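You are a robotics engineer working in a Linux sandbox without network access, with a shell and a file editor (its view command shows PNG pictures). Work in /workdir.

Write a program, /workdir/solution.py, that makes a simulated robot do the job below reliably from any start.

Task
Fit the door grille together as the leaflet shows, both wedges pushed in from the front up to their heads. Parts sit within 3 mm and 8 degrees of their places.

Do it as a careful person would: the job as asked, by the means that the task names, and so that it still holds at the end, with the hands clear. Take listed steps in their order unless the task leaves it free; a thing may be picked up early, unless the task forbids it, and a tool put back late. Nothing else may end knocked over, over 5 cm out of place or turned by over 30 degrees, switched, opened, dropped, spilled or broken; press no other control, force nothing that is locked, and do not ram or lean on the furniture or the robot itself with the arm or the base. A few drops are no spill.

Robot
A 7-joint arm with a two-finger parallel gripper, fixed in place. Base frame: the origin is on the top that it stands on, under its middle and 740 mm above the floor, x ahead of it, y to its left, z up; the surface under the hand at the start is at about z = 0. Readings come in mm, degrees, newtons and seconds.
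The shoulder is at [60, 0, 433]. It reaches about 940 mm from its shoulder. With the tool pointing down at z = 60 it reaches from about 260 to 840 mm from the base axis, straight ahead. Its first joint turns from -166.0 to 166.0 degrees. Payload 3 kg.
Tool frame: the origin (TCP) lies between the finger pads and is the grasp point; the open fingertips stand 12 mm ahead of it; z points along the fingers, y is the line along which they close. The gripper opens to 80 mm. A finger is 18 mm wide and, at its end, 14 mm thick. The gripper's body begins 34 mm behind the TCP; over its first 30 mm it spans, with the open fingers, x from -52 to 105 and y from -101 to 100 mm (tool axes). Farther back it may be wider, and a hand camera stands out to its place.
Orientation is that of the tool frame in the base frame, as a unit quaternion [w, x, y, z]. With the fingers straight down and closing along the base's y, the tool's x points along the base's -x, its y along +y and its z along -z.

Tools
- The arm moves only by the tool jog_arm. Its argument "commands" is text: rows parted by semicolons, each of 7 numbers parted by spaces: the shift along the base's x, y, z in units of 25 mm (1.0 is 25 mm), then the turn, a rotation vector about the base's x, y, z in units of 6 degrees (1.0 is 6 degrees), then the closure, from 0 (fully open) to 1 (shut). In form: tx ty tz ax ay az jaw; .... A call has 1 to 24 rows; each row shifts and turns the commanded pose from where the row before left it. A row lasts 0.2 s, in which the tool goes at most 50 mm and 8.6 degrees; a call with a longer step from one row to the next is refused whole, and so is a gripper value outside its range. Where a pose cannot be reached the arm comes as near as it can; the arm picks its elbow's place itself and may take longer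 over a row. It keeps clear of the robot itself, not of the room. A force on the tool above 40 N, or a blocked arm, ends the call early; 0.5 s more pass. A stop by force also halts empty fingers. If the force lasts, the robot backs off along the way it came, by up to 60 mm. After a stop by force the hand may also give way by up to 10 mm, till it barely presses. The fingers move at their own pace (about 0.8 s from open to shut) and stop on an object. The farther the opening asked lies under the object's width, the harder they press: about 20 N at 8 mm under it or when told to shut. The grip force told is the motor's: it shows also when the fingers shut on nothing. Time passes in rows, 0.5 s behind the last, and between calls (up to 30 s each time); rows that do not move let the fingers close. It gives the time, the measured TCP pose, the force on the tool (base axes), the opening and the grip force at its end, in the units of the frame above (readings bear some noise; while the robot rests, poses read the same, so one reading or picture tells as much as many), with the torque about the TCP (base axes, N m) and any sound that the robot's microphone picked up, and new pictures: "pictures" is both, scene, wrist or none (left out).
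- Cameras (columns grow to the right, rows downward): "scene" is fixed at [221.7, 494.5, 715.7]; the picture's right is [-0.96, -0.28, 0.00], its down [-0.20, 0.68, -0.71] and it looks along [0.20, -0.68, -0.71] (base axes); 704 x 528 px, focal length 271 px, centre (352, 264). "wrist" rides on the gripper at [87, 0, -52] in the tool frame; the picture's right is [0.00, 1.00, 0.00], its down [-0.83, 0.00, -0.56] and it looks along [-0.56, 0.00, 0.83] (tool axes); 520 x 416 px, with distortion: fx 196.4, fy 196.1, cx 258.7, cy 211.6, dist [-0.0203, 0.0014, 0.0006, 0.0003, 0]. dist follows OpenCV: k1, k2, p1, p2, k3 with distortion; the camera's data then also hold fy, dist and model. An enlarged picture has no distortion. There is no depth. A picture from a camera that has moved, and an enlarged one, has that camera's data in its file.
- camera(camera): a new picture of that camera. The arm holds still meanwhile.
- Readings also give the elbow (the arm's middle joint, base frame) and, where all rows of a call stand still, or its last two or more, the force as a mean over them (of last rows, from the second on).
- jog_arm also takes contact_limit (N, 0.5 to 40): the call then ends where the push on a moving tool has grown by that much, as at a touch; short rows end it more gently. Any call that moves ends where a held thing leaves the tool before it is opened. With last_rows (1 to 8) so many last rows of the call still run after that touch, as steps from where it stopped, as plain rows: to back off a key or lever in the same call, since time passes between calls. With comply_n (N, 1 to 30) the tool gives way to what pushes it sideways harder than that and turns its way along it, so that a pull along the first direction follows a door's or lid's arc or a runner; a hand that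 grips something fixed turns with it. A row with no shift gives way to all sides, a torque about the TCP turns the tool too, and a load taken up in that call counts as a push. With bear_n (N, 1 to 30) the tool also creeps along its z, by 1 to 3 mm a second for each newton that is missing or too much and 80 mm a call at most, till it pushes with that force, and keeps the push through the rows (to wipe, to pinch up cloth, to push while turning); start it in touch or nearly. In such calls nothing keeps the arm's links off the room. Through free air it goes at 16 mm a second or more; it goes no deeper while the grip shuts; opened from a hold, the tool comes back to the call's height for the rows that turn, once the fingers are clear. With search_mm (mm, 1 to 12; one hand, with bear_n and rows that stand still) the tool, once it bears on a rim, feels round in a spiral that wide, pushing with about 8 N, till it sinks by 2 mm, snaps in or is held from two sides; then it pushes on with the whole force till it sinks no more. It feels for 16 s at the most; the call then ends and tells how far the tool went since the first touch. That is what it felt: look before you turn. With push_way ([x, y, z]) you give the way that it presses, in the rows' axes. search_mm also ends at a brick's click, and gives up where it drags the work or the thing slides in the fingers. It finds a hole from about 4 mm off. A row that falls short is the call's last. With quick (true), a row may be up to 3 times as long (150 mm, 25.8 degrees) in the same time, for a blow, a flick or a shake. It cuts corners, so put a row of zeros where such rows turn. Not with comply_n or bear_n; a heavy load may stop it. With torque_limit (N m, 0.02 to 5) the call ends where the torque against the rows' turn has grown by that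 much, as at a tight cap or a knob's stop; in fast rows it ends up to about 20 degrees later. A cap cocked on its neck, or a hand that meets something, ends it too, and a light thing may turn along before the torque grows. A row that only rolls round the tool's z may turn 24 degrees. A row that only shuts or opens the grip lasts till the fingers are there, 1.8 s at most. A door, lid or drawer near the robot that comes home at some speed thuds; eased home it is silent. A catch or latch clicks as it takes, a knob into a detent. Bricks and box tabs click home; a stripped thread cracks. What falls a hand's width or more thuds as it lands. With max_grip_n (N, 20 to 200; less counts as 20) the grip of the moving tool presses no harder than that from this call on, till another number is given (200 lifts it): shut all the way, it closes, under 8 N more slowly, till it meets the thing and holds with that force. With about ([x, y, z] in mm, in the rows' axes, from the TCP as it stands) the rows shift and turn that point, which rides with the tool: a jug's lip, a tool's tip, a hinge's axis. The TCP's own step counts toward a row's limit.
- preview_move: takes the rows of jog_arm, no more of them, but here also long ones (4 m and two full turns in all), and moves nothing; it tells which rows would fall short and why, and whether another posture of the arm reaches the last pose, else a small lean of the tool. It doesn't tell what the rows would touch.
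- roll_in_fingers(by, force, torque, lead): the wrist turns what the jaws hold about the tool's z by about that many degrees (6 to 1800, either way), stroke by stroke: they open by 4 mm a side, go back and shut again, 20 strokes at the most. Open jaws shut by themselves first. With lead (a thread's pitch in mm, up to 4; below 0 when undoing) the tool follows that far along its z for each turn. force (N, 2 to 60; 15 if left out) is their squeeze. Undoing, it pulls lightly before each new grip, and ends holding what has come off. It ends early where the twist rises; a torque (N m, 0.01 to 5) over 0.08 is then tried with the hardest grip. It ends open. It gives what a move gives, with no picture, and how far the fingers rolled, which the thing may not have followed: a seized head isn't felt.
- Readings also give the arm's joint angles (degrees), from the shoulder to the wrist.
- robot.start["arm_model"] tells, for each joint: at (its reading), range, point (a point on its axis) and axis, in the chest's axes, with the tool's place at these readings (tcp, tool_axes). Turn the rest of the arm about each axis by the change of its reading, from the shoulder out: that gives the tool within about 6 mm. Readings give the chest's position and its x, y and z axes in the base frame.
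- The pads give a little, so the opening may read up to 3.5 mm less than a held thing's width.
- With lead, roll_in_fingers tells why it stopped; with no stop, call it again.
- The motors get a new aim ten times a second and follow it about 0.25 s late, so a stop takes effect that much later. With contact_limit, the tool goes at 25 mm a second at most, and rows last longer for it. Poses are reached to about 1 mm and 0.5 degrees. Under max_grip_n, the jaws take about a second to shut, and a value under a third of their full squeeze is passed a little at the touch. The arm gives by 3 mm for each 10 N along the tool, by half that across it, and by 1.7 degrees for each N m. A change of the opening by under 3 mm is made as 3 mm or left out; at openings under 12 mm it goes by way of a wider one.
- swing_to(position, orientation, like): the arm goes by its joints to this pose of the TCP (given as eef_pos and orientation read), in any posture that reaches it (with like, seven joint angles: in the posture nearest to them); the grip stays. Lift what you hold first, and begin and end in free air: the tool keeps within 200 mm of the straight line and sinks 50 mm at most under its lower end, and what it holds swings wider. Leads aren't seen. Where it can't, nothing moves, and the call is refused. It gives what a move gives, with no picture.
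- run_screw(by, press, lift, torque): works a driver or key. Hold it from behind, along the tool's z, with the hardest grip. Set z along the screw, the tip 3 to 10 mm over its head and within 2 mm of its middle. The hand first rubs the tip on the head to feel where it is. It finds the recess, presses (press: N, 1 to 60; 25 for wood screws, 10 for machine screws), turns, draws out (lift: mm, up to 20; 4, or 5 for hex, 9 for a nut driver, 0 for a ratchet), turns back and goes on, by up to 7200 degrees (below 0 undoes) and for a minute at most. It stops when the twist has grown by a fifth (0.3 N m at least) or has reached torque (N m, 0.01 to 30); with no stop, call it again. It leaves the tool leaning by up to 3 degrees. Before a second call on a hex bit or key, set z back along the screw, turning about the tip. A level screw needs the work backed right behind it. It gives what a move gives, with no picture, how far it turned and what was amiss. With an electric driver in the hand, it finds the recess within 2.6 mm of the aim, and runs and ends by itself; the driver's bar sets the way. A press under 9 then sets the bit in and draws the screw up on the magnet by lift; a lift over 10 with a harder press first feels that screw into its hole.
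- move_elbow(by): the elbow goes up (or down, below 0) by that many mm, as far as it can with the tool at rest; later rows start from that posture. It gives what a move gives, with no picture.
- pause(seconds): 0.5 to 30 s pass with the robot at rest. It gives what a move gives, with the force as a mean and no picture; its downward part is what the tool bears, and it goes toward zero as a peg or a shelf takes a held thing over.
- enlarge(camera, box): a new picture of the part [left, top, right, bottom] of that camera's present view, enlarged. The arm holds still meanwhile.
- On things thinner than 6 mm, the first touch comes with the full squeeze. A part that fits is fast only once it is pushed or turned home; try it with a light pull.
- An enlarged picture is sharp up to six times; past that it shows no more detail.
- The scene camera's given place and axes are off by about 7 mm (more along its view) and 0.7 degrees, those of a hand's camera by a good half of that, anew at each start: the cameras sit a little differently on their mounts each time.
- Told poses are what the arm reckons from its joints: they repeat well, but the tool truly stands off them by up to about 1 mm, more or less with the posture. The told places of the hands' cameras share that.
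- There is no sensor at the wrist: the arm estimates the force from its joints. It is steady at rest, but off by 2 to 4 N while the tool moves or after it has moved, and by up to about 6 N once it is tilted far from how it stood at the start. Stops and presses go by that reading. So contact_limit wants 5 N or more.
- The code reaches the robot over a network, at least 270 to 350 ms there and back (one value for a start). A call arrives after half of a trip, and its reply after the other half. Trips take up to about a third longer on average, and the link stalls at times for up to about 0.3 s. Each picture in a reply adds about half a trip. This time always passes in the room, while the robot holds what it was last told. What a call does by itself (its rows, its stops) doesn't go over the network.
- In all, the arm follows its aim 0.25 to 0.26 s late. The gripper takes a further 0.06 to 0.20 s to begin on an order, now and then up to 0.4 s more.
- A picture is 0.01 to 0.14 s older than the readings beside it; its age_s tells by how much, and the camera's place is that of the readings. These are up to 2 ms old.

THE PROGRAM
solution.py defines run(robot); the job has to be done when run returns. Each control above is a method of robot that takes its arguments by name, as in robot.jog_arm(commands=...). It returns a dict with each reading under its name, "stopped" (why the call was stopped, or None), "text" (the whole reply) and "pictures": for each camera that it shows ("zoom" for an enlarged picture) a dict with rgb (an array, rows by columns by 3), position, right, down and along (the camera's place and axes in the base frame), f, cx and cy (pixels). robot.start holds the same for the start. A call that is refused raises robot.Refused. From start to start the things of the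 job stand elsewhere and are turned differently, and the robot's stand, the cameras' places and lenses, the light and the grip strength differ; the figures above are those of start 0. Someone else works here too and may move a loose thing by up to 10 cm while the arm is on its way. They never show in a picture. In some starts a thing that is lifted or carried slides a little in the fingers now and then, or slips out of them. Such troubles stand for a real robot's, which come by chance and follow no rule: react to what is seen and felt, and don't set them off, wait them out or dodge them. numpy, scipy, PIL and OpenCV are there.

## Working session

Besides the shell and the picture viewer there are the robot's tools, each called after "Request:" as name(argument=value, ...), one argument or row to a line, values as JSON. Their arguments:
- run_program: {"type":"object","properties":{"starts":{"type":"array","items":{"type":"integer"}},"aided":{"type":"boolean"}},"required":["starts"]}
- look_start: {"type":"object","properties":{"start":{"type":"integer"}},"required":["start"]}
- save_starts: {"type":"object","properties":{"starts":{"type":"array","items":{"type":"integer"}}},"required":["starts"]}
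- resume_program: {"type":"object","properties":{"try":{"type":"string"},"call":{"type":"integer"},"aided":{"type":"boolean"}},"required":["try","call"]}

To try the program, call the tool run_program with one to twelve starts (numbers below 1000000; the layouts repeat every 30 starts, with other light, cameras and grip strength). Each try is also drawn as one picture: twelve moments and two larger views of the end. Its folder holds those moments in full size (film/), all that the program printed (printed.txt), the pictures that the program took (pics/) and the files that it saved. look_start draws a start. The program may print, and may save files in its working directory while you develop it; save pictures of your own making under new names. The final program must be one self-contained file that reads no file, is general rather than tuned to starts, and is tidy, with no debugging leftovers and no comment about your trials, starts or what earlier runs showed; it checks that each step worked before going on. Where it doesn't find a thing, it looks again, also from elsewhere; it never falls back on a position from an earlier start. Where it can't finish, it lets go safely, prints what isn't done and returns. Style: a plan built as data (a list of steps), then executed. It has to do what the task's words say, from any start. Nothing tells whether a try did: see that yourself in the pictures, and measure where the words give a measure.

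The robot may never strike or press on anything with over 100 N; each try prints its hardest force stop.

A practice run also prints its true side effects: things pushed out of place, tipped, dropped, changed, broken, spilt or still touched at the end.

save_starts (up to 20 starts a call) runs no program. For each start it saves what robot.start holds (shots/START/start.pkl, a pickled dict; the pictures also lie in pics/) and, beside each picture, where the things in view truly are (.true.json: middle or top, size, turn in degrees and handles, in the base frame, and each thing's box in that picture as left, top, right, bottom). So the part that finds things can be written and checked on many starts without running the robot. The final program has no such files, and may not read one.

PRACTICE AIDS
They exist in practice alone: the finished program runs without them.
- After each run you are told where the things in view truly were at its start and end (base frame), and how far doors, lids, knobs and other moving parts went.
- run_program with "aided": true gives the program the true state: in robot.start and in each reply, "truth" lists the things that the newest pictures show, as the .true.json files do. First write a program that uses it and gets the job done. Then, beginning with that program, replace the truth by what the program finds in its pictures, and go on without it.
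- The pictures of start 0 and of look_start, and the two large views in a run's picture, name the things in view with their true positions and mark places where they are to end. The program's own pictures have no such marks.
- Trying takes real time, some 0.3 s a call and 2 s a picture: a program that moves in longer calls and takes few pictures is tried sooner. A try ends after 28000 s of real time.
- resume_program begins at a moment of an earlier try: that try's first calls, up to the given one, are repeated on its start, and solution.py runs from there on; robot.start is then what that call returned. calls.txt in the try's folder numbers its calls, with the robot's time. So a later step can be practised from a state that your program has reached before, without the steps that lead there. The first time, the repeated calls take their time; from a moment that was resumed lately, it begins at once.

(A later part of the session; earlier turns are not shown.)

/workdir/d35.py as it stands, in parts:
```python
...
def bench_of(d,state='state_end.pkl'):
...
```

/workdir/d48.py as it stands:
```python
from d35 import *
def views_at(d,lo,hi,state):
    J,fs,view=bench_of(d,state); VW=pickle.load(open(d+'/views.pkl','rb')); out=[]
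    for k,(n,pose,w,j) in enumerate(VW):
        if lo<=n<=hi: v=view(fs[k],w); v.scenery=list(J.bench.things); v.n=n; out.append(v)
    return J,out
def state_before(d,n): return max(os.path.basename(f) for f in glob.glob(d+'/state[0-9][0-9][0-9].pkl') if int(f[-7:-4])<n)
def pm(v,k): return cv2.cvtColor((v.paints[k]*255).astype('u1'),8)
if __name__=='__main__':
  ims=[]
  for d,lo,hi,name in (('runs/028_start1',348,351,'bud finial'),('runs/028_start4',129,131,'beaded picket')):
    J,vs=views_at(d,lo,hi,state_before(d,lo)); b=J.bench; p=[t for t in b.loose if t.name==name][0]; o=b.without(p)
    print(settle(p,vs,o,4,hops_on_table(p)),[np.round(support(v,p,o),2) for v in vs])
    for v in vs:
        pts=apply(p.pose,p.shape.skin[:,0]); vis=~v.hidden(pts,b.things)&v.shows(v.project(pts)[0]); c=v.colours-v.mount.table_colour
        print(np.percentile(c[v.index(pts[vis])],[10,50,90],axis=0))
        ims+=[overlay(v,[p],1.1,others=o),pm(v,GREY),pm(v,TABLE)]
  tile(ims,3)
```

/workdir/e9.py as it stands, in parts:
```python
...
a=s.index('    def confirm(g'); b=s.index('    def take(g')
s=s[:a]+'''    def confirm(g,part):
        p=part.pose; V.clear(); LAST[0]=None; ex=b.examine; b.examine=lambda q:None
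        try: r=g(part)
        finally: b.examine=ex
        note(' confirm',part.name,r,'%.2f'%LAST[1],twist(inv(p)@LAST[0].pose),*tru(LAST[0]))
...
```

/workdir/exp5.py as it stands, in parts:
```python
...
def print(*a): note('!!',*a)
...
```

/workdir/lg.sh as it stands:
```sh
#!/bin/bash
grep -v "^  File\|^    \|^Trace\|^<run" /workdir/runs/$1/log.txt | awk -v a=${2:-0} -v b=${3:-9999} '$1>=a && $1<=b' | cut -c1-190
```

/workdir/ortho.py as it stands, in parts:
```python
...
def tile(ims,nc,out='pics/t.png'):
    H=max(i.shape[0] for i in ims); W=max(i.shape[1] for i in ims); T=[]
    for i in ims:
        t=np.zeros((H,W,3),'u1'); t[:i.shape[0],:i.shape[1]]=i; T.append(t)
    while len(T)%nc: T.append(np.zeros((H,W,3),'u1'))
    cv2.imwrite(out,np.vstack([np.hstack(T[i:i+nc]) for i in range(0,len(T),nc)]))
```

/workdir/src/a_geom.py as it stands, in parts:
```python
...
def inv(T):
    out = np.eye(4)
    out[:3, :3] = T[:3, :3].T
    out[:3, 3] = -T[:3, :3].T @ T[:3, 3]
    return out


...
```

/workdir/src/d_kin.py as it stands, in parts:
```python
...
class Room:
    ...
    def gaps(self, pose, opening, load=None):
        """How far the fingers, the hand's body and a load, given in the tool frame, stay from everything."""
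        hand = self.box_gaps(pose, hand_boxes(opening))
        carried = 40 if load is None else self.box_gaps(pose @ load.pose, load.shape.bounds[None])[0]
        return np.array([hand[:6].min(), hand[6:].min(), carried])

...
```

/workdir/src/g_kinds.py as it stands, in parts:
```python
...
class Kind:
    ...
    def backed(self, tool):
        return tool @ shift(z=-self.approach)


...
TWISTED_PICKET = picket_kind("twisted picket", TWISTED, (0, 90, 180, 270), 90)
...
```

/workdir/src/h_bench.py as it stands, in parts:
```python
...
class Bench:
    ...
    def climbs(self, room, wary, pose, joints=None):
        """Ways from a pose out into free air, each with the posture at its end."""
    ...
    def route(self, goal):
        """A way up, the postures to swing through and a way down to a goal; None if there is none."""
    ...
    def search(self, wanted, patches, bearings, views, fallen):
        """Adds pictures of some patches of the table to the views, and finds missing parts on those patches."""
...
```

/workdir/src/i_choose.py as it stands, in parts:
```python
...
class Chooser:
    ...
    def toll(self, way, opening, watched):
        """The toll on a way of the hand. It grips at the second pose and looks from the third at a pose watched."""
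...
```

```bash
cd /workdir; cat > ev.sh <<'EOF'
#!/bin/bash
./lg.sh $1 $2 $3 | grep -E "!!|INJECT|DRAG|TAKE|examine|REFUSED|left the tool|40 N|EXC" | sed 's/ picket//g; s/^\([0-9]*\) [0-9]*s/\1/' | cut -c1-140
EOF
chmod +x ev.sh; for s in 0 14 15; do echo == $s; ./ev.sh 034_start$s | head -75; done
```

```text
== 0
43  examine ball finial 0.53 [200 -22 21] TRUE [-0.6 -1.0 0] tilt 0/0
48  examine brass wedge 0.56 [281 -108 9.5] TRUE [-0.3 -0.6 0.5] tilt 0/0
48 TAKE slotted rail [450 154 16] cost 7.2 tilt 0  to [471 266]
67 TAKE twisted [761 11 95] cost 0.8 tilt 0 
79 INJECT twisted [-69 1.0 413]
81 !! left twisted: it has left the fingers
90  examine twisted 0.48 [-67 1.6 121] TRUE [-1.7 -0.5 -0.5] tilt 0/0
90 TAKE twisted [538 45 121] cost 0.0 tilt 0 
106 INJECT twisted [-50 0.3 262]
112 TAKE twisted [817 11 95] cost 0.8 tilt 1 
122 INJECT twisted [-217 3.6 386]
124 !! right twisted: it has left the fingers
133  examine twisted PHANTOM [-273 118 38] TRUE [-60 112 49] tilt 0/114
141  examine twisted 0.26 [-8.1 -147 6.8] TRUE [41 -148 92] tilt 0/93
145  examine twisted 0.29 [-7.3 -146 7.0] TRUE [42 -147 92] tilt 0/90
145 !! right twisted: there is no way to take it
149  examine twisted 0.32 [-20 -152 7.0] TRUE [29 -153 92] tilt 0/89
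149 !! right twisted: there is no way to take it
149 TAKE slotted rail [471 266 4.0] cost 7.4 tilt 0  to [471 266]
166 TAKE slotted rail [471 266 4.0] cost 7.4 tilt 0  to [471 266]
182 TAKE slotted rail [472 266 4.0] cost 7.4 tilt 0  to [471 266]
198 TAKE slotted rail [471 266 4.0] cost 7.4 tilt 0  to [471 266]
214 TAKE slotted rail [472 267 4.0] cost 7.4 tilt 0  to [471 266]
230 TAKE cap rail [471 209 16] cost 12.3 tilt 0  to [691 266]
249 TAKE twisted [491 198 7.0] cost 14.2 tilt 0 
257  examine twisted PHANTOM [-20 -152 7.0] TRUE [29 -153 92] tilt 0/89
257 !! right twisted: it is no longer where it was
265  examine twisted PHANTOM [50 2.0 120] TRUE [99 0.9 -21] tilt 0/0
289  examine twisted PHANTOM [-308 281 15] TRUE [-96 275 72] tilt 0/99
306  examine twisted 0.36 [-214 5.3 95] TRUE [-0.8 -0.9 -8.0] tilt 0/0
306 TAKE twisted [685 41 95] cost 0.0 tilt 0 
318 INJECT twisted [0.4 -56 447]
320 !! right twisted: it has left the fingers
329  examine twisted 0.34 [1.0 -56 95] TRUE [-1.1 -1.3 -8.0] tilt 0/0
329 TAKE twisted [470 102 95] cost 0.0 tilt 0 
352 TAKE beaded [707 11 95] cost 0.9 tilt 0 
362 INJECT beaded [-93 -39 418]
364 !! beaded: it has left the fingers
373  examine beaded 0.70 [21 -41 31] TRUE [-0.8 -0.4 -1.0] tilt 73/72
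373 TAKE beaded [450 87 31] cost 26.4 tilt 36 makeshift to [331 295]
384   stop: row 6: the held thing left the tool; the commande [-0.8 -1.6 -0.8]
384 !! beaded: it has left the fingers
394  examine beaded 0.69 [24 -38 32] TRUE [-1.5 -0.7 -0.6] tilt 72/72
394 TAKE beaded [447 84 32] cost 13.5 tilt 43 
431 !! beaded: the beaded is not in its seat
440  examine beaded 0.67 [3.1 -35 35] TRUE [-1.0 -0.6 -0.4] tilt 113/112
440 TAKE beaded [468 81 35] cost 9.8 tilt 53 
452 INJECT beaded [-8.3 -51 352]
454 !! beaded: it has left the fingers
466  examine beaded 0.59 [41 38 32] TRUE [-1.3 -1.1 -0.7] tilt 72/71
466 TAKE beaded [430 8.0 32] cost 0.6 tilt 71 
504 !! beaded: the beaded is not in its seat
508 EXC SystemError('cpu')
== 14
39  examine copper ring 0.71 [-320 -125 29] TRUE [-2.1 1.2 -0.2] tilt 0/0
39 TAKE slotted rail [296 340 16] cost 6.5 tilt 0  to [233 473]
60 TAKE twisted [603 472 95] cost 0.8 tilt 0 
72 INJECT twisted [-89 3.5 414]
74 !! left twisted: it has left the fingers
85  examine twisted 0.62 [-20 -91 7.4] TRUE [-1.2 0.8 0.6] tilt 89/89
85 TAKE twisted [642 511 95] cost 0.8 tilt 1 
96 INJECT twisted [-278 -4.6 383]
98 !! left twisted: it has left the fingers
108  examine twisted 0.46 [-217 0.9 13] TRUE [-0.1 0.2 -2.1] tilt 87/84
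108 TAKE twisted [323 371 7.0] cost 11.6 tilt 3 
137 DRAG twisted [-217 0.9 13] to [-204 8.4 7.0] tool [-144 36 40] [-0.1 -0.8 -0.6] cost 75
144 !! right twisted: it is no longer where it was
144 DRAG twisted [-217 4.4 12] to [-204 12 7.0] tool [-145 39 37] [-0.1 -0.7 -0.7] cost 75
153  examine twisted 0.59 [-220 3.0 6.9] TRUE [-3.0 -1.7 4.1] tilt 87/87
153 DRAG twisted [-220 3.0 6.9] to [-233 -4.5 7.0] tool [-252 -13 27] [0.4 0.1 -0.9] cost 78
153 !! right twisted: there is no free way
153 DRAG twisted [-220 3.0 6.9] to [-235 3.0 7.0] tool [-252 -13 27] [0.4 0.1 -0.9] cost 78
153 !! right twisted: there is no free way
153 DRAG twisted [-220 3.0 6.9] to [-235 3.0 7.0] tool [-257 -7.5 26] [0 0.2 -1.0] cost 81
153 !! right twisted: there is no free way
153 DRAG twisted [-220 3.0 6.9] to [-235 3.0 7.0] tool [-250 -11 26] [0.2 0.1 -1.0] cost 81
153 !! right twisted: there is no free way
153 DRAG twisted [-220 3.0 6.9] to [-234 -3.3 7.0] tool [-292 -31 21] [0 0 -1.0] cost 81
153 !! right twisted: there is no free way
153 DRAG twisted [-220 3.0 6.9] to [-234 -3.3 7.0] tool [-292 -31 21] [0 0 -1.0] cost 84
153 !! right twisted: there is no free way
153 DRAG twisted [-220 3.0 6.9] to [-234 -3.3 7.0] tool [-292 -31 21] [0 0 -1.0] cost 85
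153 !! right twisted: there is no free way
153 !! Stopped: the right twisted could not be fitted
153 !! Not fitted: right twisted, beaded, slotted rail, first ring, second ring, third ring, fourth ring, cap rail, left wedge, right wedge,
== 15
38  examine copper ring 0.69 [-320 -126 29] TRUE [-0.4 0.9 -0.2] tilt 0/0
42  examine brass wedge 0.72 [235 -206 9.6] TRUE [0.5 0.6 0.4] tilt 0/0
46  examine brass wedge 0.60 [253 -112 9.4] TRUE [0.2 0.9 0.6] tilt 0/0
46 TAKE slotted rail [399 126 16] cost 9.1 tilt 10  to [410 264]
67 TAKE twisted [760 9.0 95] cost 0.8 tilt 0 
83 INJECT twisted [-50 0.8 277]
89 TAKE twisted [816 9.0 95] cost 0.8 tilt 0 
103 INJECT twisted [51 0.9 277]
109 TAKE beaded [706 10 95] cost 0.9 tilt 0 
120 INJECT beaded [-3.5 -39 420]
122 !! beaded: it has left the fingers
135  examine beaded PHANTOM [-167 157 32] TRUE [-193 171 62] tilt 17/109
164  examine beaded 0.27 [-315 233 8.6] TRUE [-341 248 85] tilt 17/92
169  examine beaded 0.40 [-314 212 30] TRUE [-340 228 64] tilt 17/111
169 !! beaded: there is no way to take it
175  examine beaded 0.28 [-316 234 8.8] TRUE [-341 249 85] tilt 17/86
175 !! beaded: there is no way to take it
175 EXC SystemError('cpu')
```

```bash
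cd /workdir && python - <<'EOF'
import cv2,glob,numpy as np
from ortho import tile
fs=sorted(glob.glob('runs/034_start0/o141*'))+sorted(glob.glob('runs/034_start0/o306*'))+sorted(glob.glob('runs/034_start15/o169*'))+sorted(glob.glob('runs/034_start14/o108*'))+['runs/034_start15/pics/124_zoom.png']
ims=[cv2.imread(f) for f in fs]; ims=[i for i in ims if i is not None]; print(fs); tile(ims,3)
EOF
./lg.sh 034_start0 394 431 | cut -c1-160; ./lg.sh 034_start0 466 504 | cut -c1-160
```

```text
['runs/034_start0/o141_024.jpg', 'runs/034_start0/o141_025.jpg', 'runs/034_start0/o306_074.jpg', 'runs/034_start0/o306_075.jpg', 'runs/034_start15/o169_030.jpg', 'runs/034_start15/o169_031.jpg', 'runs/034_start14/o108_014.jpg', 'runs/034_start14/o108_015.jpg', 'runs/034_start15/pics/124_zoom.png']
394 1222s  find ['beaded'] beaded [24 -38 32] TRUE [-1.5 -0.7 -0.6] tilt 72/72
394 1222s  examine beaded picket 0.69 [24 -38 32] TRUE [-1.5 -0.7 -0.6] tilt 72/72
394 1222s TAKE beaded picket [447 84 32] cost 13.5 tilt 43 
400 1244s  confirm beaded picket True 0.69 [0.9 -0.7 2.7 -0.1 -0.1 0.1] TRUE [-0.1 1.9 -0.5] tilt 72/72
405 1256s  width 9.7
413 1272s  sight 0.33 free 0.33 [1.8 -8.7 18] hand [1.8 -1.9 -8.7 18] base [0.3 -1.1 0.1] TRUE [1.4 -10 8.4] tilt 32/17
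417 1281s  sight 0.27 free 0.27 [2.0 0.3 -7.4] hand [3.8 -2.1 -9.0 11] base [0.9 -0.6 0.1] TRUE [-1.1 -21 6.1] tilt 14/7
419 1289s  pressed [-0.2 -0.5 -4.2 0.2 -0.1 0] F [-0.3 -0.4 1.3]
423 1292s  look_over beaded picket None 0.16 TRUE [-3.5 34 -64] tilt 113/0
425 1298s  look_over beaded picket None 0.12 TRUE [-3.5 34 -64] tilt 113/0
427 1300s  look_over beaded picket None 0.13 TRUE [-3.5 34 -64] tilt 113/0
429 1303s  look_over beaded picket None 0.03 TRUE [-3.5 34 -64] tilt 113/0
431 1309s  look_over beaded picket None 0.08 TRUE [-3.5 34 -64] tilt 113/0
431 1309s !! beaded picket: the beaded picket is not in its seat
431 1309s STEP beaded picket cpu 1018
466 1435s  find ['beaded'] beaded [41 38 32] TRUE [-1.3 -1.1 -0.7] tilt 72/71
466 1435s  examine beaded picket 0.59 [41 38 32] TRUE [-1.3 -1.1 -0.7] tilt 72/71
466 1435s TAKE beaded picket [430 8.0 32] cost 0.6 tilt 71 
473 1454s  confirm beaded picket True 0.67 [-0.1 0.5 1.9 0.1 0 1.0] TRUE [-1.1 -3.0 -1.4] tilt 72/71
478 1466s  width 9.7
486 1480s  sight 0.24 free 0.24 [-2.7 -1.7 -2.3] hand [-2.7 0.3 -1.7 -2.3] base [-0.1 -0.1 0] TRUE [-11 15 3.1] tilt 17/2
490 1488s  sight 0.21 free 0.20 [-0.5 1.0 -0.5] hand [-3.0 0.4 -1.7 -2.3] base [-0.3 0.4 0] TRUE [-11 16 3.0] tilt 15/0
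492 1496s  pressed [-0.3 0.2 -4.3 0 0.3 -0.2] F [0.1 0.4 1.5]
496 1499s  look_over beaded picket None 0.08 TRUE [37 -25 -64] tilt 113/0
498 1506s  look_over beaded picket None 0.06 TRUE [37 -25 -64] tilt 113/0
500 1508s  look_over beaded picket None 0.06 TRUE [37 -25 -64] tilt 113/0
502 1511s  look_over beaded picket None 0.07 TRUE [37 -25 -64] tilt 113/0
504 1517s  look_over beaded picket None 0.04 TRUE [37 -25 -64] tilt 113/0
504 1517s !! beaded picket: the beaded picket is not in its seat
504 1517s STEP beaded picket cpu 1099[ WARN:0@0.026] global loadsave.cpp:275 findDecoder imread_('runs/034_start15/pics/124_zoom.png'): can't open/read file: check file path/integrity
```

View /workdir/pics/t.png

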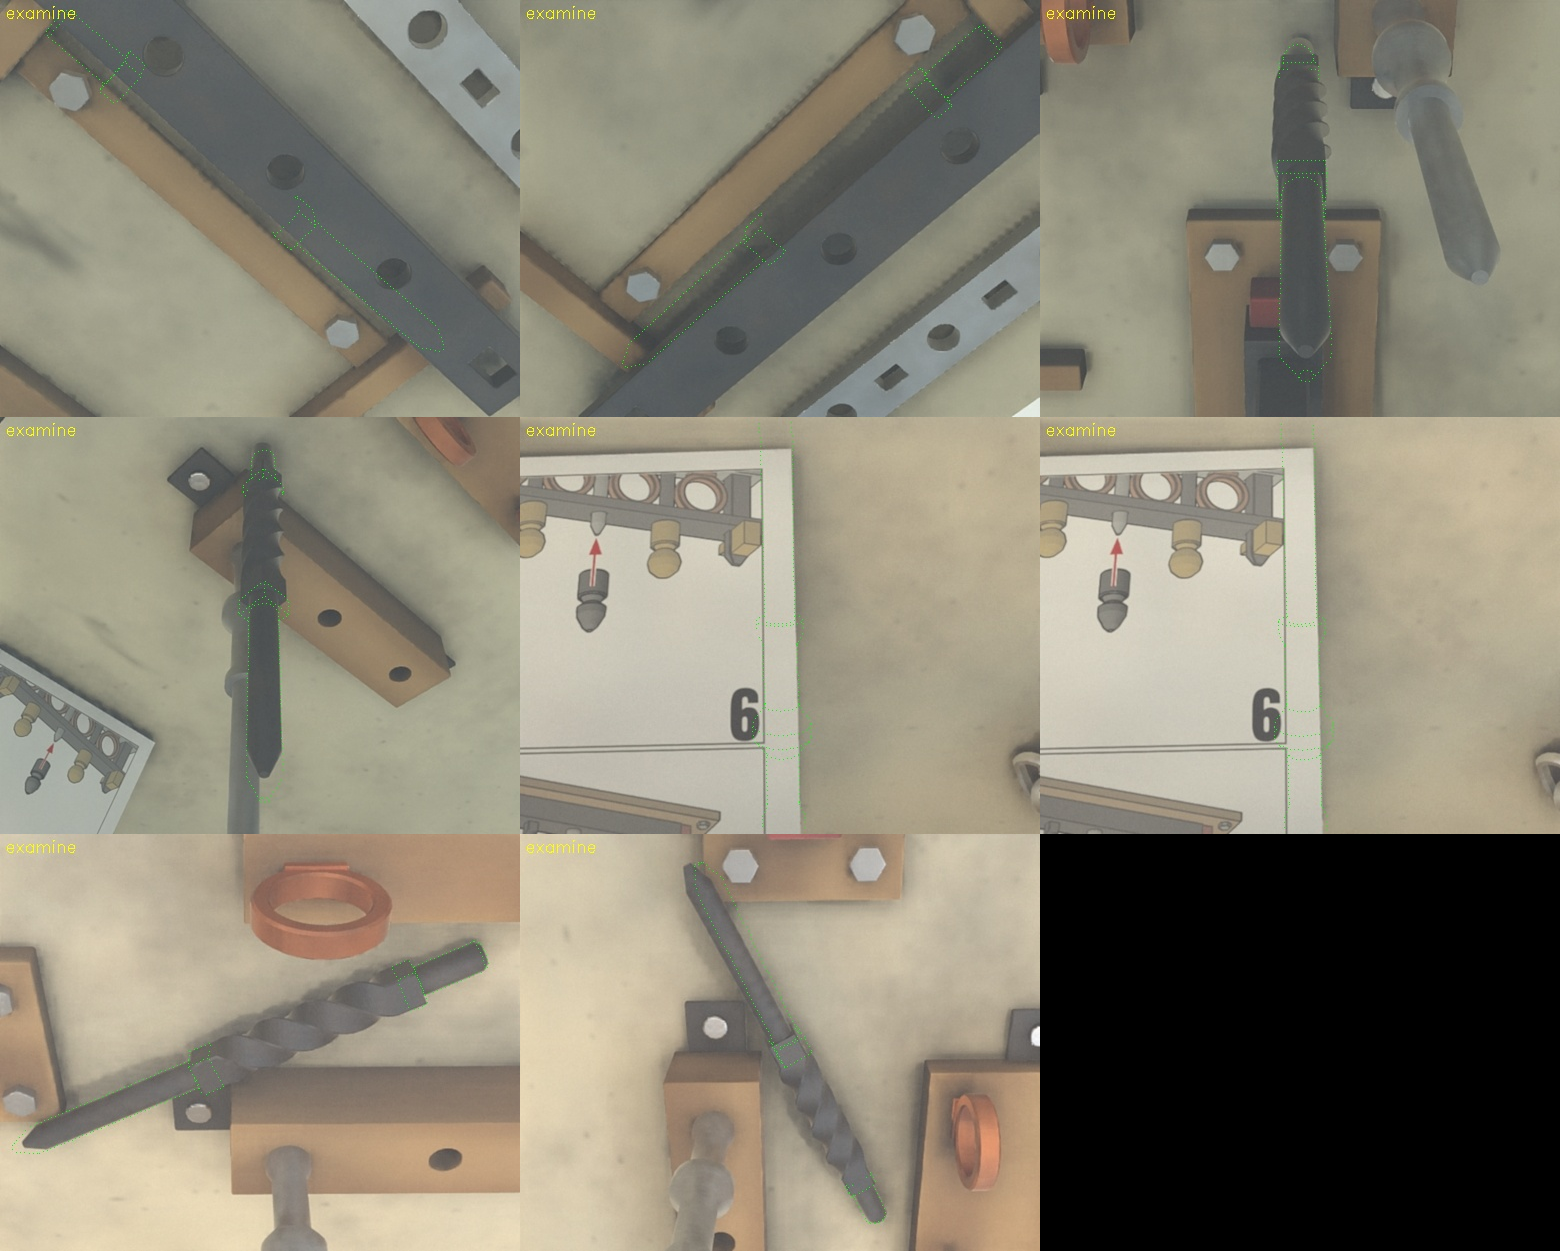

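```bash
cd /workdir && python - <<'EOF'
import cv2,glob,numpy as np
from ortho import tile
fs=sorted(glob.glob('runs/034_start0/o413*'))+sorted(glob.glob('runs/034_start0/o417*'))+sorted(glob.glob('runs/034_start0/o486*'))+sorted(glob.glob('runs/034_start0/o490*'))
ims=[cv2.imread(f) for f in fs]; tile(ims,4)
EOF
for s in 1 3 9 10; do echo == $s; ./lg.sh 034_start$s | grep -E "!!|INJECT|DRAG|TAKE|examine|left the tool|40 N|sight|pressed" | sed 's/ picket//g; s/^\([0-9]*\) [0-9]*s/\1/; s/free.*hand/hand/; s/base.*TRUE/TRUE/' | cut -c1-110 | tail -n +4; done
```

```text
== 1
71 INJECT twisted [-4.8 -56 444]
73 !! left twisted: it has left the fingers
82  examine twisted 0.63 [-46 56 28] TRUE [-1.4 0.4 0.4] tilt 107/107
82 TAKE twisted [816 9.0 95] cost 0.8 tilt 1 
100  sight 0.49 hand [-0.2 0.1 0 -0.3] TRUE [-1.0 0.2 -0.4] tilt 0/0
104  sight 0.48 hand [-0.4 0 0 -0.4] TRUE [-0.8 0.4 -0.5] tilt 0/0
106  pressed [-0.6 -0.1 1.0 0.2 0 -0.1] F [-0.1 -0.2 1.3]
110 TAKE twisted [516 -11 28] cost 8.6 tilt 19 
122 INJECT twisted [-21 79 150]
124 !! right twisted: it has left the fingers
133  examine twisted 0.59 [-4.3 58 27] TRUE [-0.8 0.1 0.1] tilt 107/106
133 TAKE twisted [475 -13 27] cost 9.9 tilt 17 
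139 !! right twisted: it is no longer where it was
139 TAKE twisted [474 -12 27] cost 10.8 tilt 18 
155  sight 0.56 hand [-0.1 0.2 0 0] TRUE [1.1 2.4 0.8] tilt 1/0
159  sight 0.53 hand [-0.1 0.2 0 -0.1] TRUE [0.6 2.1 0.7] tilt 1/0
161  pressed [-0.8 0.4 -0.8 -0.1 0 -0.1] F [0.9 -4.4 1.8]
165 TAKE beaded [706 10 95] cost 0.9 tilt 0 
180 INJECT beaded [-2.0 -23 396]
182 !! beaded: it has left the fingers
191  examine beaded 0.71 [-75 -110 18] TRUE [-0.5 0.6 0.1] tilt 81/81
191 TAKE beaded [546 154 18] cost 9.0 tilt 24 
205 INJECT beaded [-3.1 -19 360]
207 !! beaded: it has left the fingers
216  examine beaded 0.72 [54 -110 14] TRUE [-0.3 0.6 0.4] tilt 84/84
216 TAKE beaded [417 154 14] cost 11.7 tilt 9 
233  sight 0.68 hand [1.5 0.1 0 -0.4] TRUE [-0.4 1.0 1.0] tilt 0/0
237  sight 0.65 hand [1.7 0.2 0.1 -0.3] TRUE [0 0.9 1.8] tilt 0/0
242  sight 0.67 hand [1.8 0.2 0.1 -0.4] TRUE [0.4 0.7 2.3] tilt 1/0
246  sight 0.68 hand [1.8 0.2 0.1 -0.5] TRUE [-0.2 1.5 2.1] tilt 0/0
247  pressed [1.7 -0.4 -2.3 0 -0.2 0.2] F [-0.4 -1.9 7.1]
== 3
68 INJECT twisted [-50 -0.4 389]
70 !! left twisted: it has left the fingers
79  examine twisted 0.56 [-50 -0.4 100] TRUE [0.8 1.0 -0.7] tilt 0/0
79 TAKE twisted [44 -521 100] cost 0.9 tilt 0 
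93  sight 0.55 hand [-0.5 -0.1 0 -0.1] TRUE [1.5 1.9 -0.5] tilt 0/0
97  sight 0.51 hand [-0.7 -0.1 0 -0.2] TRUE [1.1 1.5 -0.4] tilt 0/0
99  pressed [-0.2 -0.8 0.2 -0.1 0.1 0] F [1.5 1.3 0.9]
103 TAKE twisted [8.0 -817 95] cost 1.3 tilt 11 
114 INJECT twisted [18 1.2 332]
116 !! right twisted: it has left the fingers
125  examine twisted PHANTOM [32 -150 7.0] TRUE [-151 -16 114] tilt 0/89
133  examine twisted 0.47 [15 2.0 122] TRUE [1.2 1.5 -0.7] tilt 0/0
133 TAKE twisted [42 -457 122] cost 0.0 tilt 0 
146  sight 0.43 hand [-0.3 0.1 0 0] TRUE [1.2 1.9 -1.9] tilt 0/0
150  sight 0.40 hand [-0.5 0.2 0 -0.1] TRUE [0.7 1.4 -1.6] tilt 0/0
152  pressed [-0.7 -1.2 2.1 0 0.1 0] F [-0.5 4.0 -1.4]
156 TAKE beaded [9.0 -706 95] cost 0.9 tilt 0 
167 INJECT beaded [-164 -6.3 401]
169 !! beaded: it has left the fingers
181  examine beaded 0.59 [-164 133 9.8] TRUE [1.2 0.5 -0.8] tilt 93/93
181 TAKE beaded [-89 -635 10] cost 30.1 tilt 22 makeshift to [221 -727]
193 INJECT beaded [-188 114 126]
195 !! beaded: it has left the fingers
205  examine beaded 0.63 [-161 133 9.8] TRUE [1.4 1.3 -0.8] tilt 93/93
205 DRAG beaded [-161 133 9.8] to [-176 107 10] tool [-194 103 35] [0 -0.2 -1.0] cost 23
218  examine beaded 0.60 [-158 133 9.9] TRUE [0.8 1.4 -0.9] tilt 93/92
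218 DRAG beaded [-158 133 9.9] to [-182 114 10] tool [-159 126 30] [0 -0.2 -1.0] cost 25
232  examine beaded 0.63 [-183 116 9.9] TRUE [1.0 0.7 -0.9] tilt 93/93
232 TAKE beaded [-72 -655 10] cost 25.9 tilt 22 makeshift to [220 -727]
251 TAKE beaded [264 -652 10] cost 9.8 tilt 19 
267  sight 0.66 hand [0.3 0 0 0.1] TRUE [0.1 0.6 -0.9] tilt 0/0
271  sight 0.61 hand [0.4 0 0 0.1] TRUE [0.5 0.8 -0.6] tilt 0/0
273  pressed [-1.0 0 1.0 -0.2 0.2 0] F [-0.8 1.9 -0.3]
== 9
60  examine slotted rail 0.78 [-23 -103 15] TRUE [-0.2 0.3 0] tilt 11/10
60 TAKE twisted [475 -601 95] cost 0.8 tilt 0 
71 INJECT twisted [-129 13 411]
73 !! left twisted: it has left the fingers
83  examine twisted 0.38 [-241 105 7.0] TRUE [-0.6 7.4 0] tilt 90/89
83 TAKE twisted [514 -640 95] cost 0.8 tilt 1 
99  sight 0.57 hand [0.2 0 0 -0.1] TRUE [-0.6 0.2 0.1] tilt 0/0
103  sight 0.54 hand [0.2 0 0 -0.1] TRUE [-0.1 0.2 0] tilt 0/0
105  pressed [0.3 -0.1 0.4 -0.1 -0.3 -0.3] F [-1.3 1.1 5.9]
109 TAKE twisted [392 -615 7.0] cost 12.6 tilt 14 
123 INJECT twisted [12 -42 418]
125 !! right twisted: it has left the fingers
134  examine twisted 0.56 [132 -98 14] TRUE [-0.8 -0.4 0.2] tilt 97/96
134 TAKE twisted [270 -209 14] cost 27.0 tilt 18 
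148 INJECT twisted [38 -20 342]
150 !! right twisted: it has left the fingers
159  examine twisted 0.55 [66 114 7.0] TRUE [-0.8 0.3 0] tilt 90/89
159 DRAG twisted [66 114 7.0] to [58 101 7.0] tool [65 110 28] [0 -0.4 -0.9] cost 37
172  examine twisted 0.58 [59 102 7.0] TRUE [-1.0 -0.3 0] tilt 90/90
172 TAKE twisted [181 -402 7.0] cost 27.2 tilt 22 makeshift to [452 -210]
192 TAKE twisted [514 -271 7.0] cost 8.9 tilt 30 
208  sight 0.69 hand [-0.2 0 0 0.2] TRUE [-1.7 -1.6 -0.7] tilt 1/0
212  sight 0.65 hand [-0.3 -0.1 0 0.2] TRUE [-1.7 -1.1 -0.5] tilt 1/0
214  pressed [-1.4 0.2 0.4 0.4 0.2 -0.3] F [1.5 0.7 -1.5]
218 TAKE beaded [436 -562 95] cost 0.9 tilt 0 
230 INJECT beaded [-206 33 325]
232 !! beaded: it has left the fingers
241  examine beaded 0.67 [-93 120 9.9] TRUE [-1.2 -0.4 -0.9] tilt 93/93
241 DRAG beaded [-93 120 9.9] to [-218 120 10] tool [-133 125 35] [-0.1 -0.2 -1.0] cost 14
255  examine beaded PHANTOM [-218 120 10] TRUE [-93 78 -1.0] tilt 93/93
263  examine beaded 0.68 [-98 130 9.2] TRUE [-0.7 0 -0.2] tilt 93/93
263 DRAG beaded [-98 130 9.2] to [-198 130 10] tool [-98 123 30] [0 -0.2 -1.0] cost 13
275  examine beaded 0.59 [-197 130 9.8] TRUE [-1.0 0.4 -0.8] tilt 93/92
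275 TAKE beaded [343 -602 10] cost 14.7 tilt 15 
292  sight 0.57 hand [-0.4 0 0 -0.2] TRUE [-0.5 -0.6 -1.1] tilt 1/0
296  sight 0.57 hand [-0.5 0 0 -0.3] TRUE [-1.2 -0.7 -1.9] tilt 0/0
298  pressed [-0.2 0.2 1.4 -0.1 0.2 0.1] F [-1.3 0.4 0.3]
== 10
69 INJECT twisted [-345 36 295]
71 !! left twisted: it has left the fingers
80  examine twisted 0.56 [-345 36 95] TRUE [0.6 -1.8 0.1] tilt 0/0
80 TAKE twisted [814 13 95] cost 0.8 tilt 0 
95  sight 0.44 hand [0.3 0 0 0] TRUE [1.1 -1.7 -0.5] tilt 0/0
99  sight 0.41 hand [0.3 0 0 0] TRUE [1.2 -2.3 -0.5] tilt 0/0
101  pressed [-1.8 0.2 -0.1 -0.1 -0.1 0] F [0 -1.4 2.3]
105 TAKE twisted [759 11 95] cost 0.8 tilt 1 
115 INJECT twisted [-238 2.9 385]
117 !! right twisted: it has left the fingers
126  examine twisted 0.53 [-135 -123 13] TRUE [1.4 -1.5 1.0] tilt 86/85
126 TAKE cap rail [468 208 16] cost 31.2 tilt 0  to [729 -94]
141  sight 0.62 hand [-0.4 0.3 0 0.6] TRUE [0 -1.1 0.1] tilt 0/0
146 TAKE twisted [604 170 13] cost 8.1 tilt 15 
163  sight 0.46 hand [-1.5 -0.1 -0.6 -1.8] TRUE [1.7 -5.8 2.1] tilt 11/1
167  sight 0.46 hand [0.8 0 -2.6 -3.2] TRUE [2.1 -3.2 -0.2] tilt 9/1
172  sight 0.58 hand [1.8 0.4 -4.4 -5.8] TRUE [1.8 0.8 -1.4] tilt 8/2
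176  sight 0.69 hand [0.2 0.8 -5.8 -8.2] TRUE [1.0 3.2 0] tilt 5/2
177  pressed [2.1 -0.6 -0.9 -0.5 0 0.1] F [-1.0 -1.4 -1.0]
181 TAKE beaded [704 12 95] cost 0.9 tilt 0 
194 INJECT beaded [-54 -49 442]
196 !! beaded: it has left the fingers
205  examine beaded 0.36 [-46 -48 95] TRUE [1.4 -2.6 -8.0] tilt 0/1
205 TAKE beaded [515 95 95] cost 0.0 tilt 1 
218  sight 0.55 hand [0.9 -0.2 -7.4 -0.3] TRUE [0.9 -1.8 -1.1] tilt 0/0
222  sight 0.58 hand [0.8 -0.2 -7.4 -0.5] TRUE [1.3 -0.9 -0.4] tilt 0/0
224  pressed [-1.5 -0.4 0.8 -0.2 0.1 0] F [1.1 -0.3 0.3]
```

View /workdir/pics/t.png

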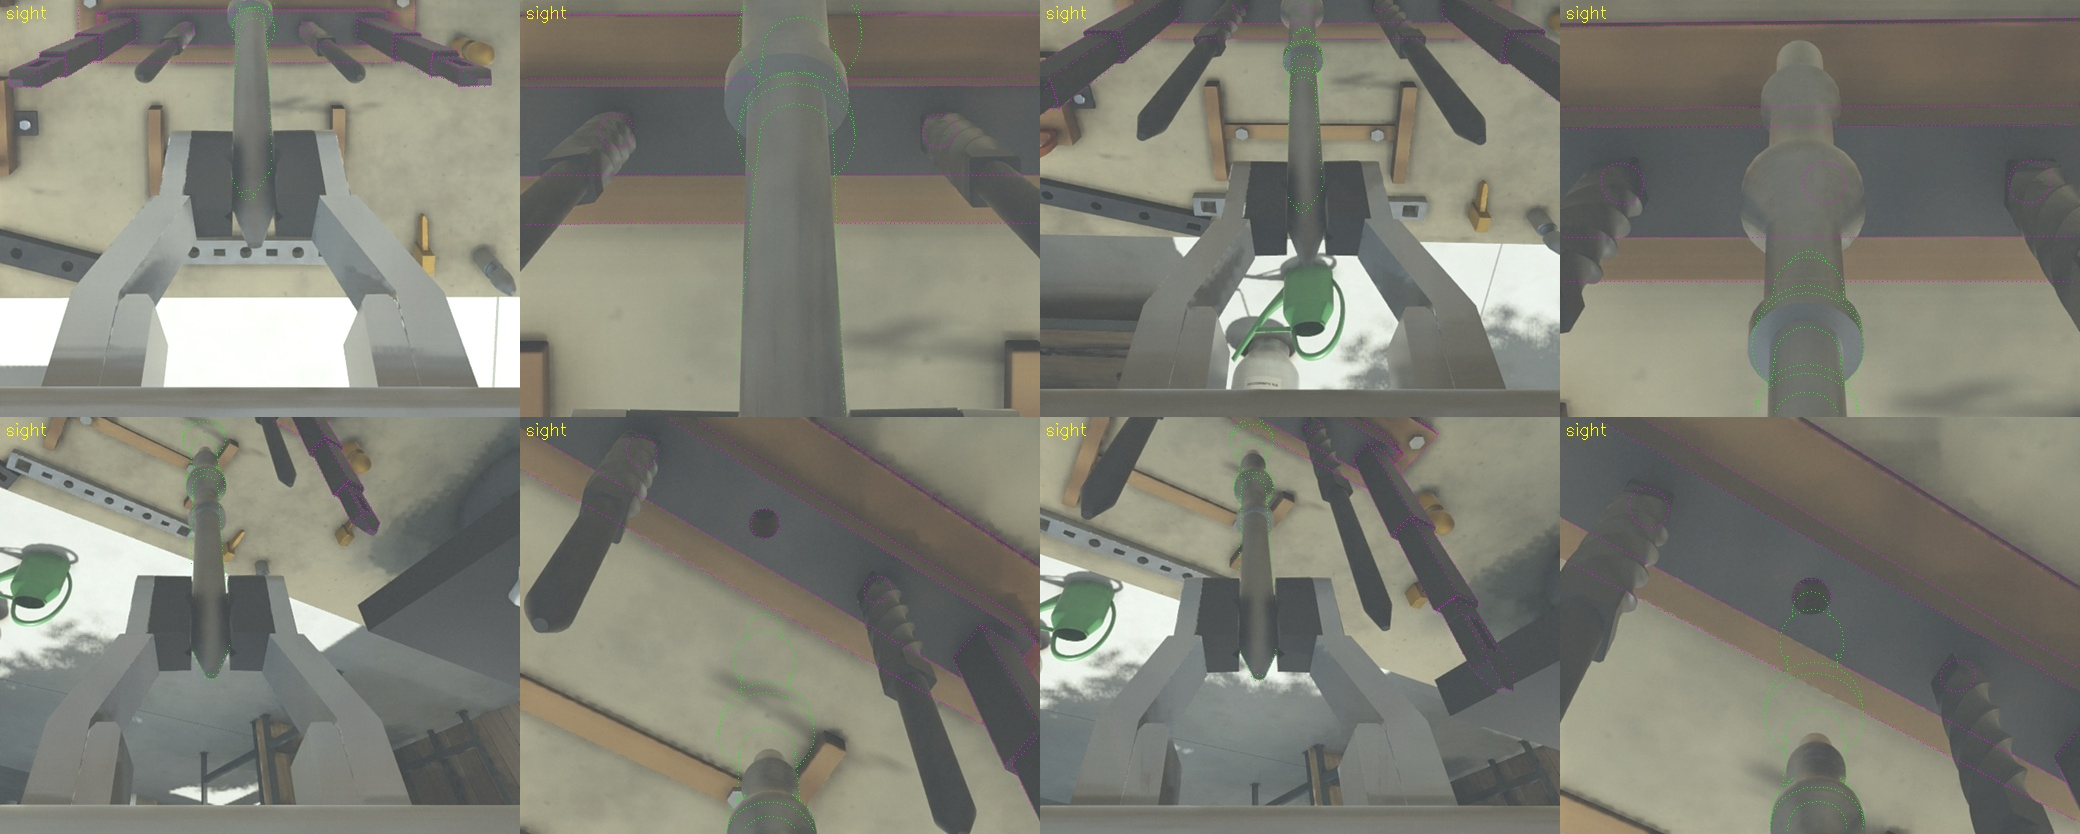

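```bash
cd /workdir && export OMP_NUM_THREADS=1 OPENBLAS_NUM_THREADS=1 && cat runs/02[6-9]*/log.txt runs/03*/log.txt | python -c "
import sys,re,collections,numpy as np
D=collections.defaultdict(list)
for l in sys.stdin:
    m=re.search(r'examine (\w+ \w+) (\d\.\d\d) .*TRUE \[(.*?)\]',l)
    if m:
        e=np.linalg.norm([float(x) for x in m[3].split()]); D[m[1],'ok' if e<4 else 'off' if e<30 else 'FALSE'].append(float(m[2]))
for k in sorted(D): print(k,len(D[k]),sorted(D[k])[:9],max(D[k]))
"
cat > d64.py <<'EOF'
from d48 import *
d='runs/034_start14'; J,fs,view=bench_of(d,'state153.pkl'); b=J.bench; L=inv(b.base); a=b.arm
print(a.joints,(L@a.pose)[:3,3],(L@a.pose)[:3,2],a.span)
room=b.room(); wary=b.room([*b.things,b.body])
t0=time.time(); print('ups',[len(w) for w,j in b.climbs(room,wary,a.aim,a.joints)],time.time()-t0)
for tool in J.barred[-7:]:
    g=TWISTED_PICKET.backed(tool); a.opening=a.width=0
    print((L@g)[:3,3],(L@g)[:3,2],room.toll([g],0),room.gaps(g,0),'downs',[len(w) for w,j in b.climbs(room,wary,g)], b.route(g) is not None)
EOF
python d64.py
```

```text
('ball finial', 'ok') 7 [0.53, 0.61, 0.64, 0.64, 0.66, 0.66, 0.77] 0.77
('beaded picket', 'FALSE') 4 [0.27, 0.28, 0.4, 0.44] 0.44
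('beaded picket', 'off') 1 [0.36] 0.36
('beaded picket', 'ok') 19 [0.55, 0.56, 0.58, 0.58, 0.59, 0.59, 0.59, 0.59, 0.6] 0.72
('brass wedge', 'off') 1 [0.46] 0.46
('brass wedge', 'ok') 16 [0.45, 0.46, 0.55, 0.56, 0.56, 0.6, 0.7, 0.7, 0.72] 0.77
('bud finial', 'ok') 4 [0.46, 0.64, 0.65, 0.67] 0.67
('copper ring', 'off') 4 [0.33, 0.36, 0.43, 0.5] 0.5
('copper ring', 'ok') 20 [0.48, 0.61, 0.64, 0.64, 0.65, 0.68, 0.68, 0.69, 0.69] 0.77
('slotted rail', 'ok') 38 [0.35, 0.59, 0.67, 0.71, 0.72, 0.72, 0.72, 0.73, 0.73] 0.86
('twisted picket', 'FALSE') 12 [0.26, 0.29, 0.32, 0.33, 0.33, 0.34, 0.35, 0.35, 0.36] 0.39
('twisted picket', 'off') 9 [0.34, 0.34, 0.36, 0.36, 0.38, 0.38, 0.42, 0.49, 0.59] 0.59
('twisted picket', 'ok') 27 [0.32, 0.33, 0.34, 0.37, 0.46, 0.47, 0.47, 0.48, 0.53] 0.64
[ 23.6  50.    8.1 109.1  55.1  40.   27.3] [-130.69   46.3    41.03] [-0.11 -0.61 -0.79] 0.0
ups [] 0.05048370361328125
[-138.07   69.74   76.38] [-0.11 -0.61 -0.78] 1.7809542655944826 [40.   5.1 40. ] downs [2, 3, 4, 5, 6, 7, 8, 9, 10, 10, 10, 10, 10, 10, 10, 10, 10, 11, 11, 11, 11, 11, 11, 11, 11, 11, 11, 11, 11] False
[-272.29  -16.66   78.25] [ 0.37  0.07 -0.93] 0.0 [33.6  16.78 40.  ] downs [1, 2, 3, 4, 5, 6, 7, 8, 9, 10, 10, 10, 10, 10, 10, 11, 11, 11, 11, 11, 11, 11, 11, 11, 11, 11, 11, 11, 11, 11] False
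[-272.29  -16.66   78.25] [ 0.37  0.07 -0.93] 0.0 [33.6 18.1 40. ] downs [1, 2, 3, 4, 5, 6, 7, 8, 9, 10, 10, 10, 10, 10, 10, 11, 11, 11, 11, 11, 11, 11, 11, 11, 11, 11, 11, 11, 11, 11] False
[-254.89  -18.78   80.16] [-0.04  0.2  -0.98] 2.6237219333648683 [30.2   3.72 40.  ] downs [3, 4, 5, 6, 7, 8, 9, 9, 9, 10, 10, 10, 10, 10, 10, 10, 10, 9, 10, 10, 10, 10, 10, 10, 10, 10, 10, 10] False
[-260.43  -15.9    80.16] [ 0.19  0.09 -0.98] 0.6878532409667969 [28.38 10.56 40.  ] downs [2, 3, 4, 5, 6, 7, 8, 9, 9, 9, 10, 10, 10, 10, 10, 10, 10, 10, 9, 10, 10, 10, 10, 10, 10, 10, 10, 10, 10] False
[-291.64  -30.5    76.44] [-0. -0. -1.] 0.0 [28.41 23.2  40.  ] downs [1, 2, 3, 4, 5, 6, 7, 8, 9, 10, 10, 10, 10, 10, 9, 10, 10, 10, 10, 10, 10, 10, 10, 9, 10, 10, 10, 10, 10, 10] False
[-291.64  -30.5    76.44] [-0. -0. -1.] 0.0 [26.47 18.34 40.  ] downs [1, 2, 3, 4, 5, 6, 7, 8, 9, 10, 10, 10, 10, 10, 9, 10, 10, 10, 10, 10, 10, 10, 10, 9, 10, 10, 10, 10, 10, 10] False
```

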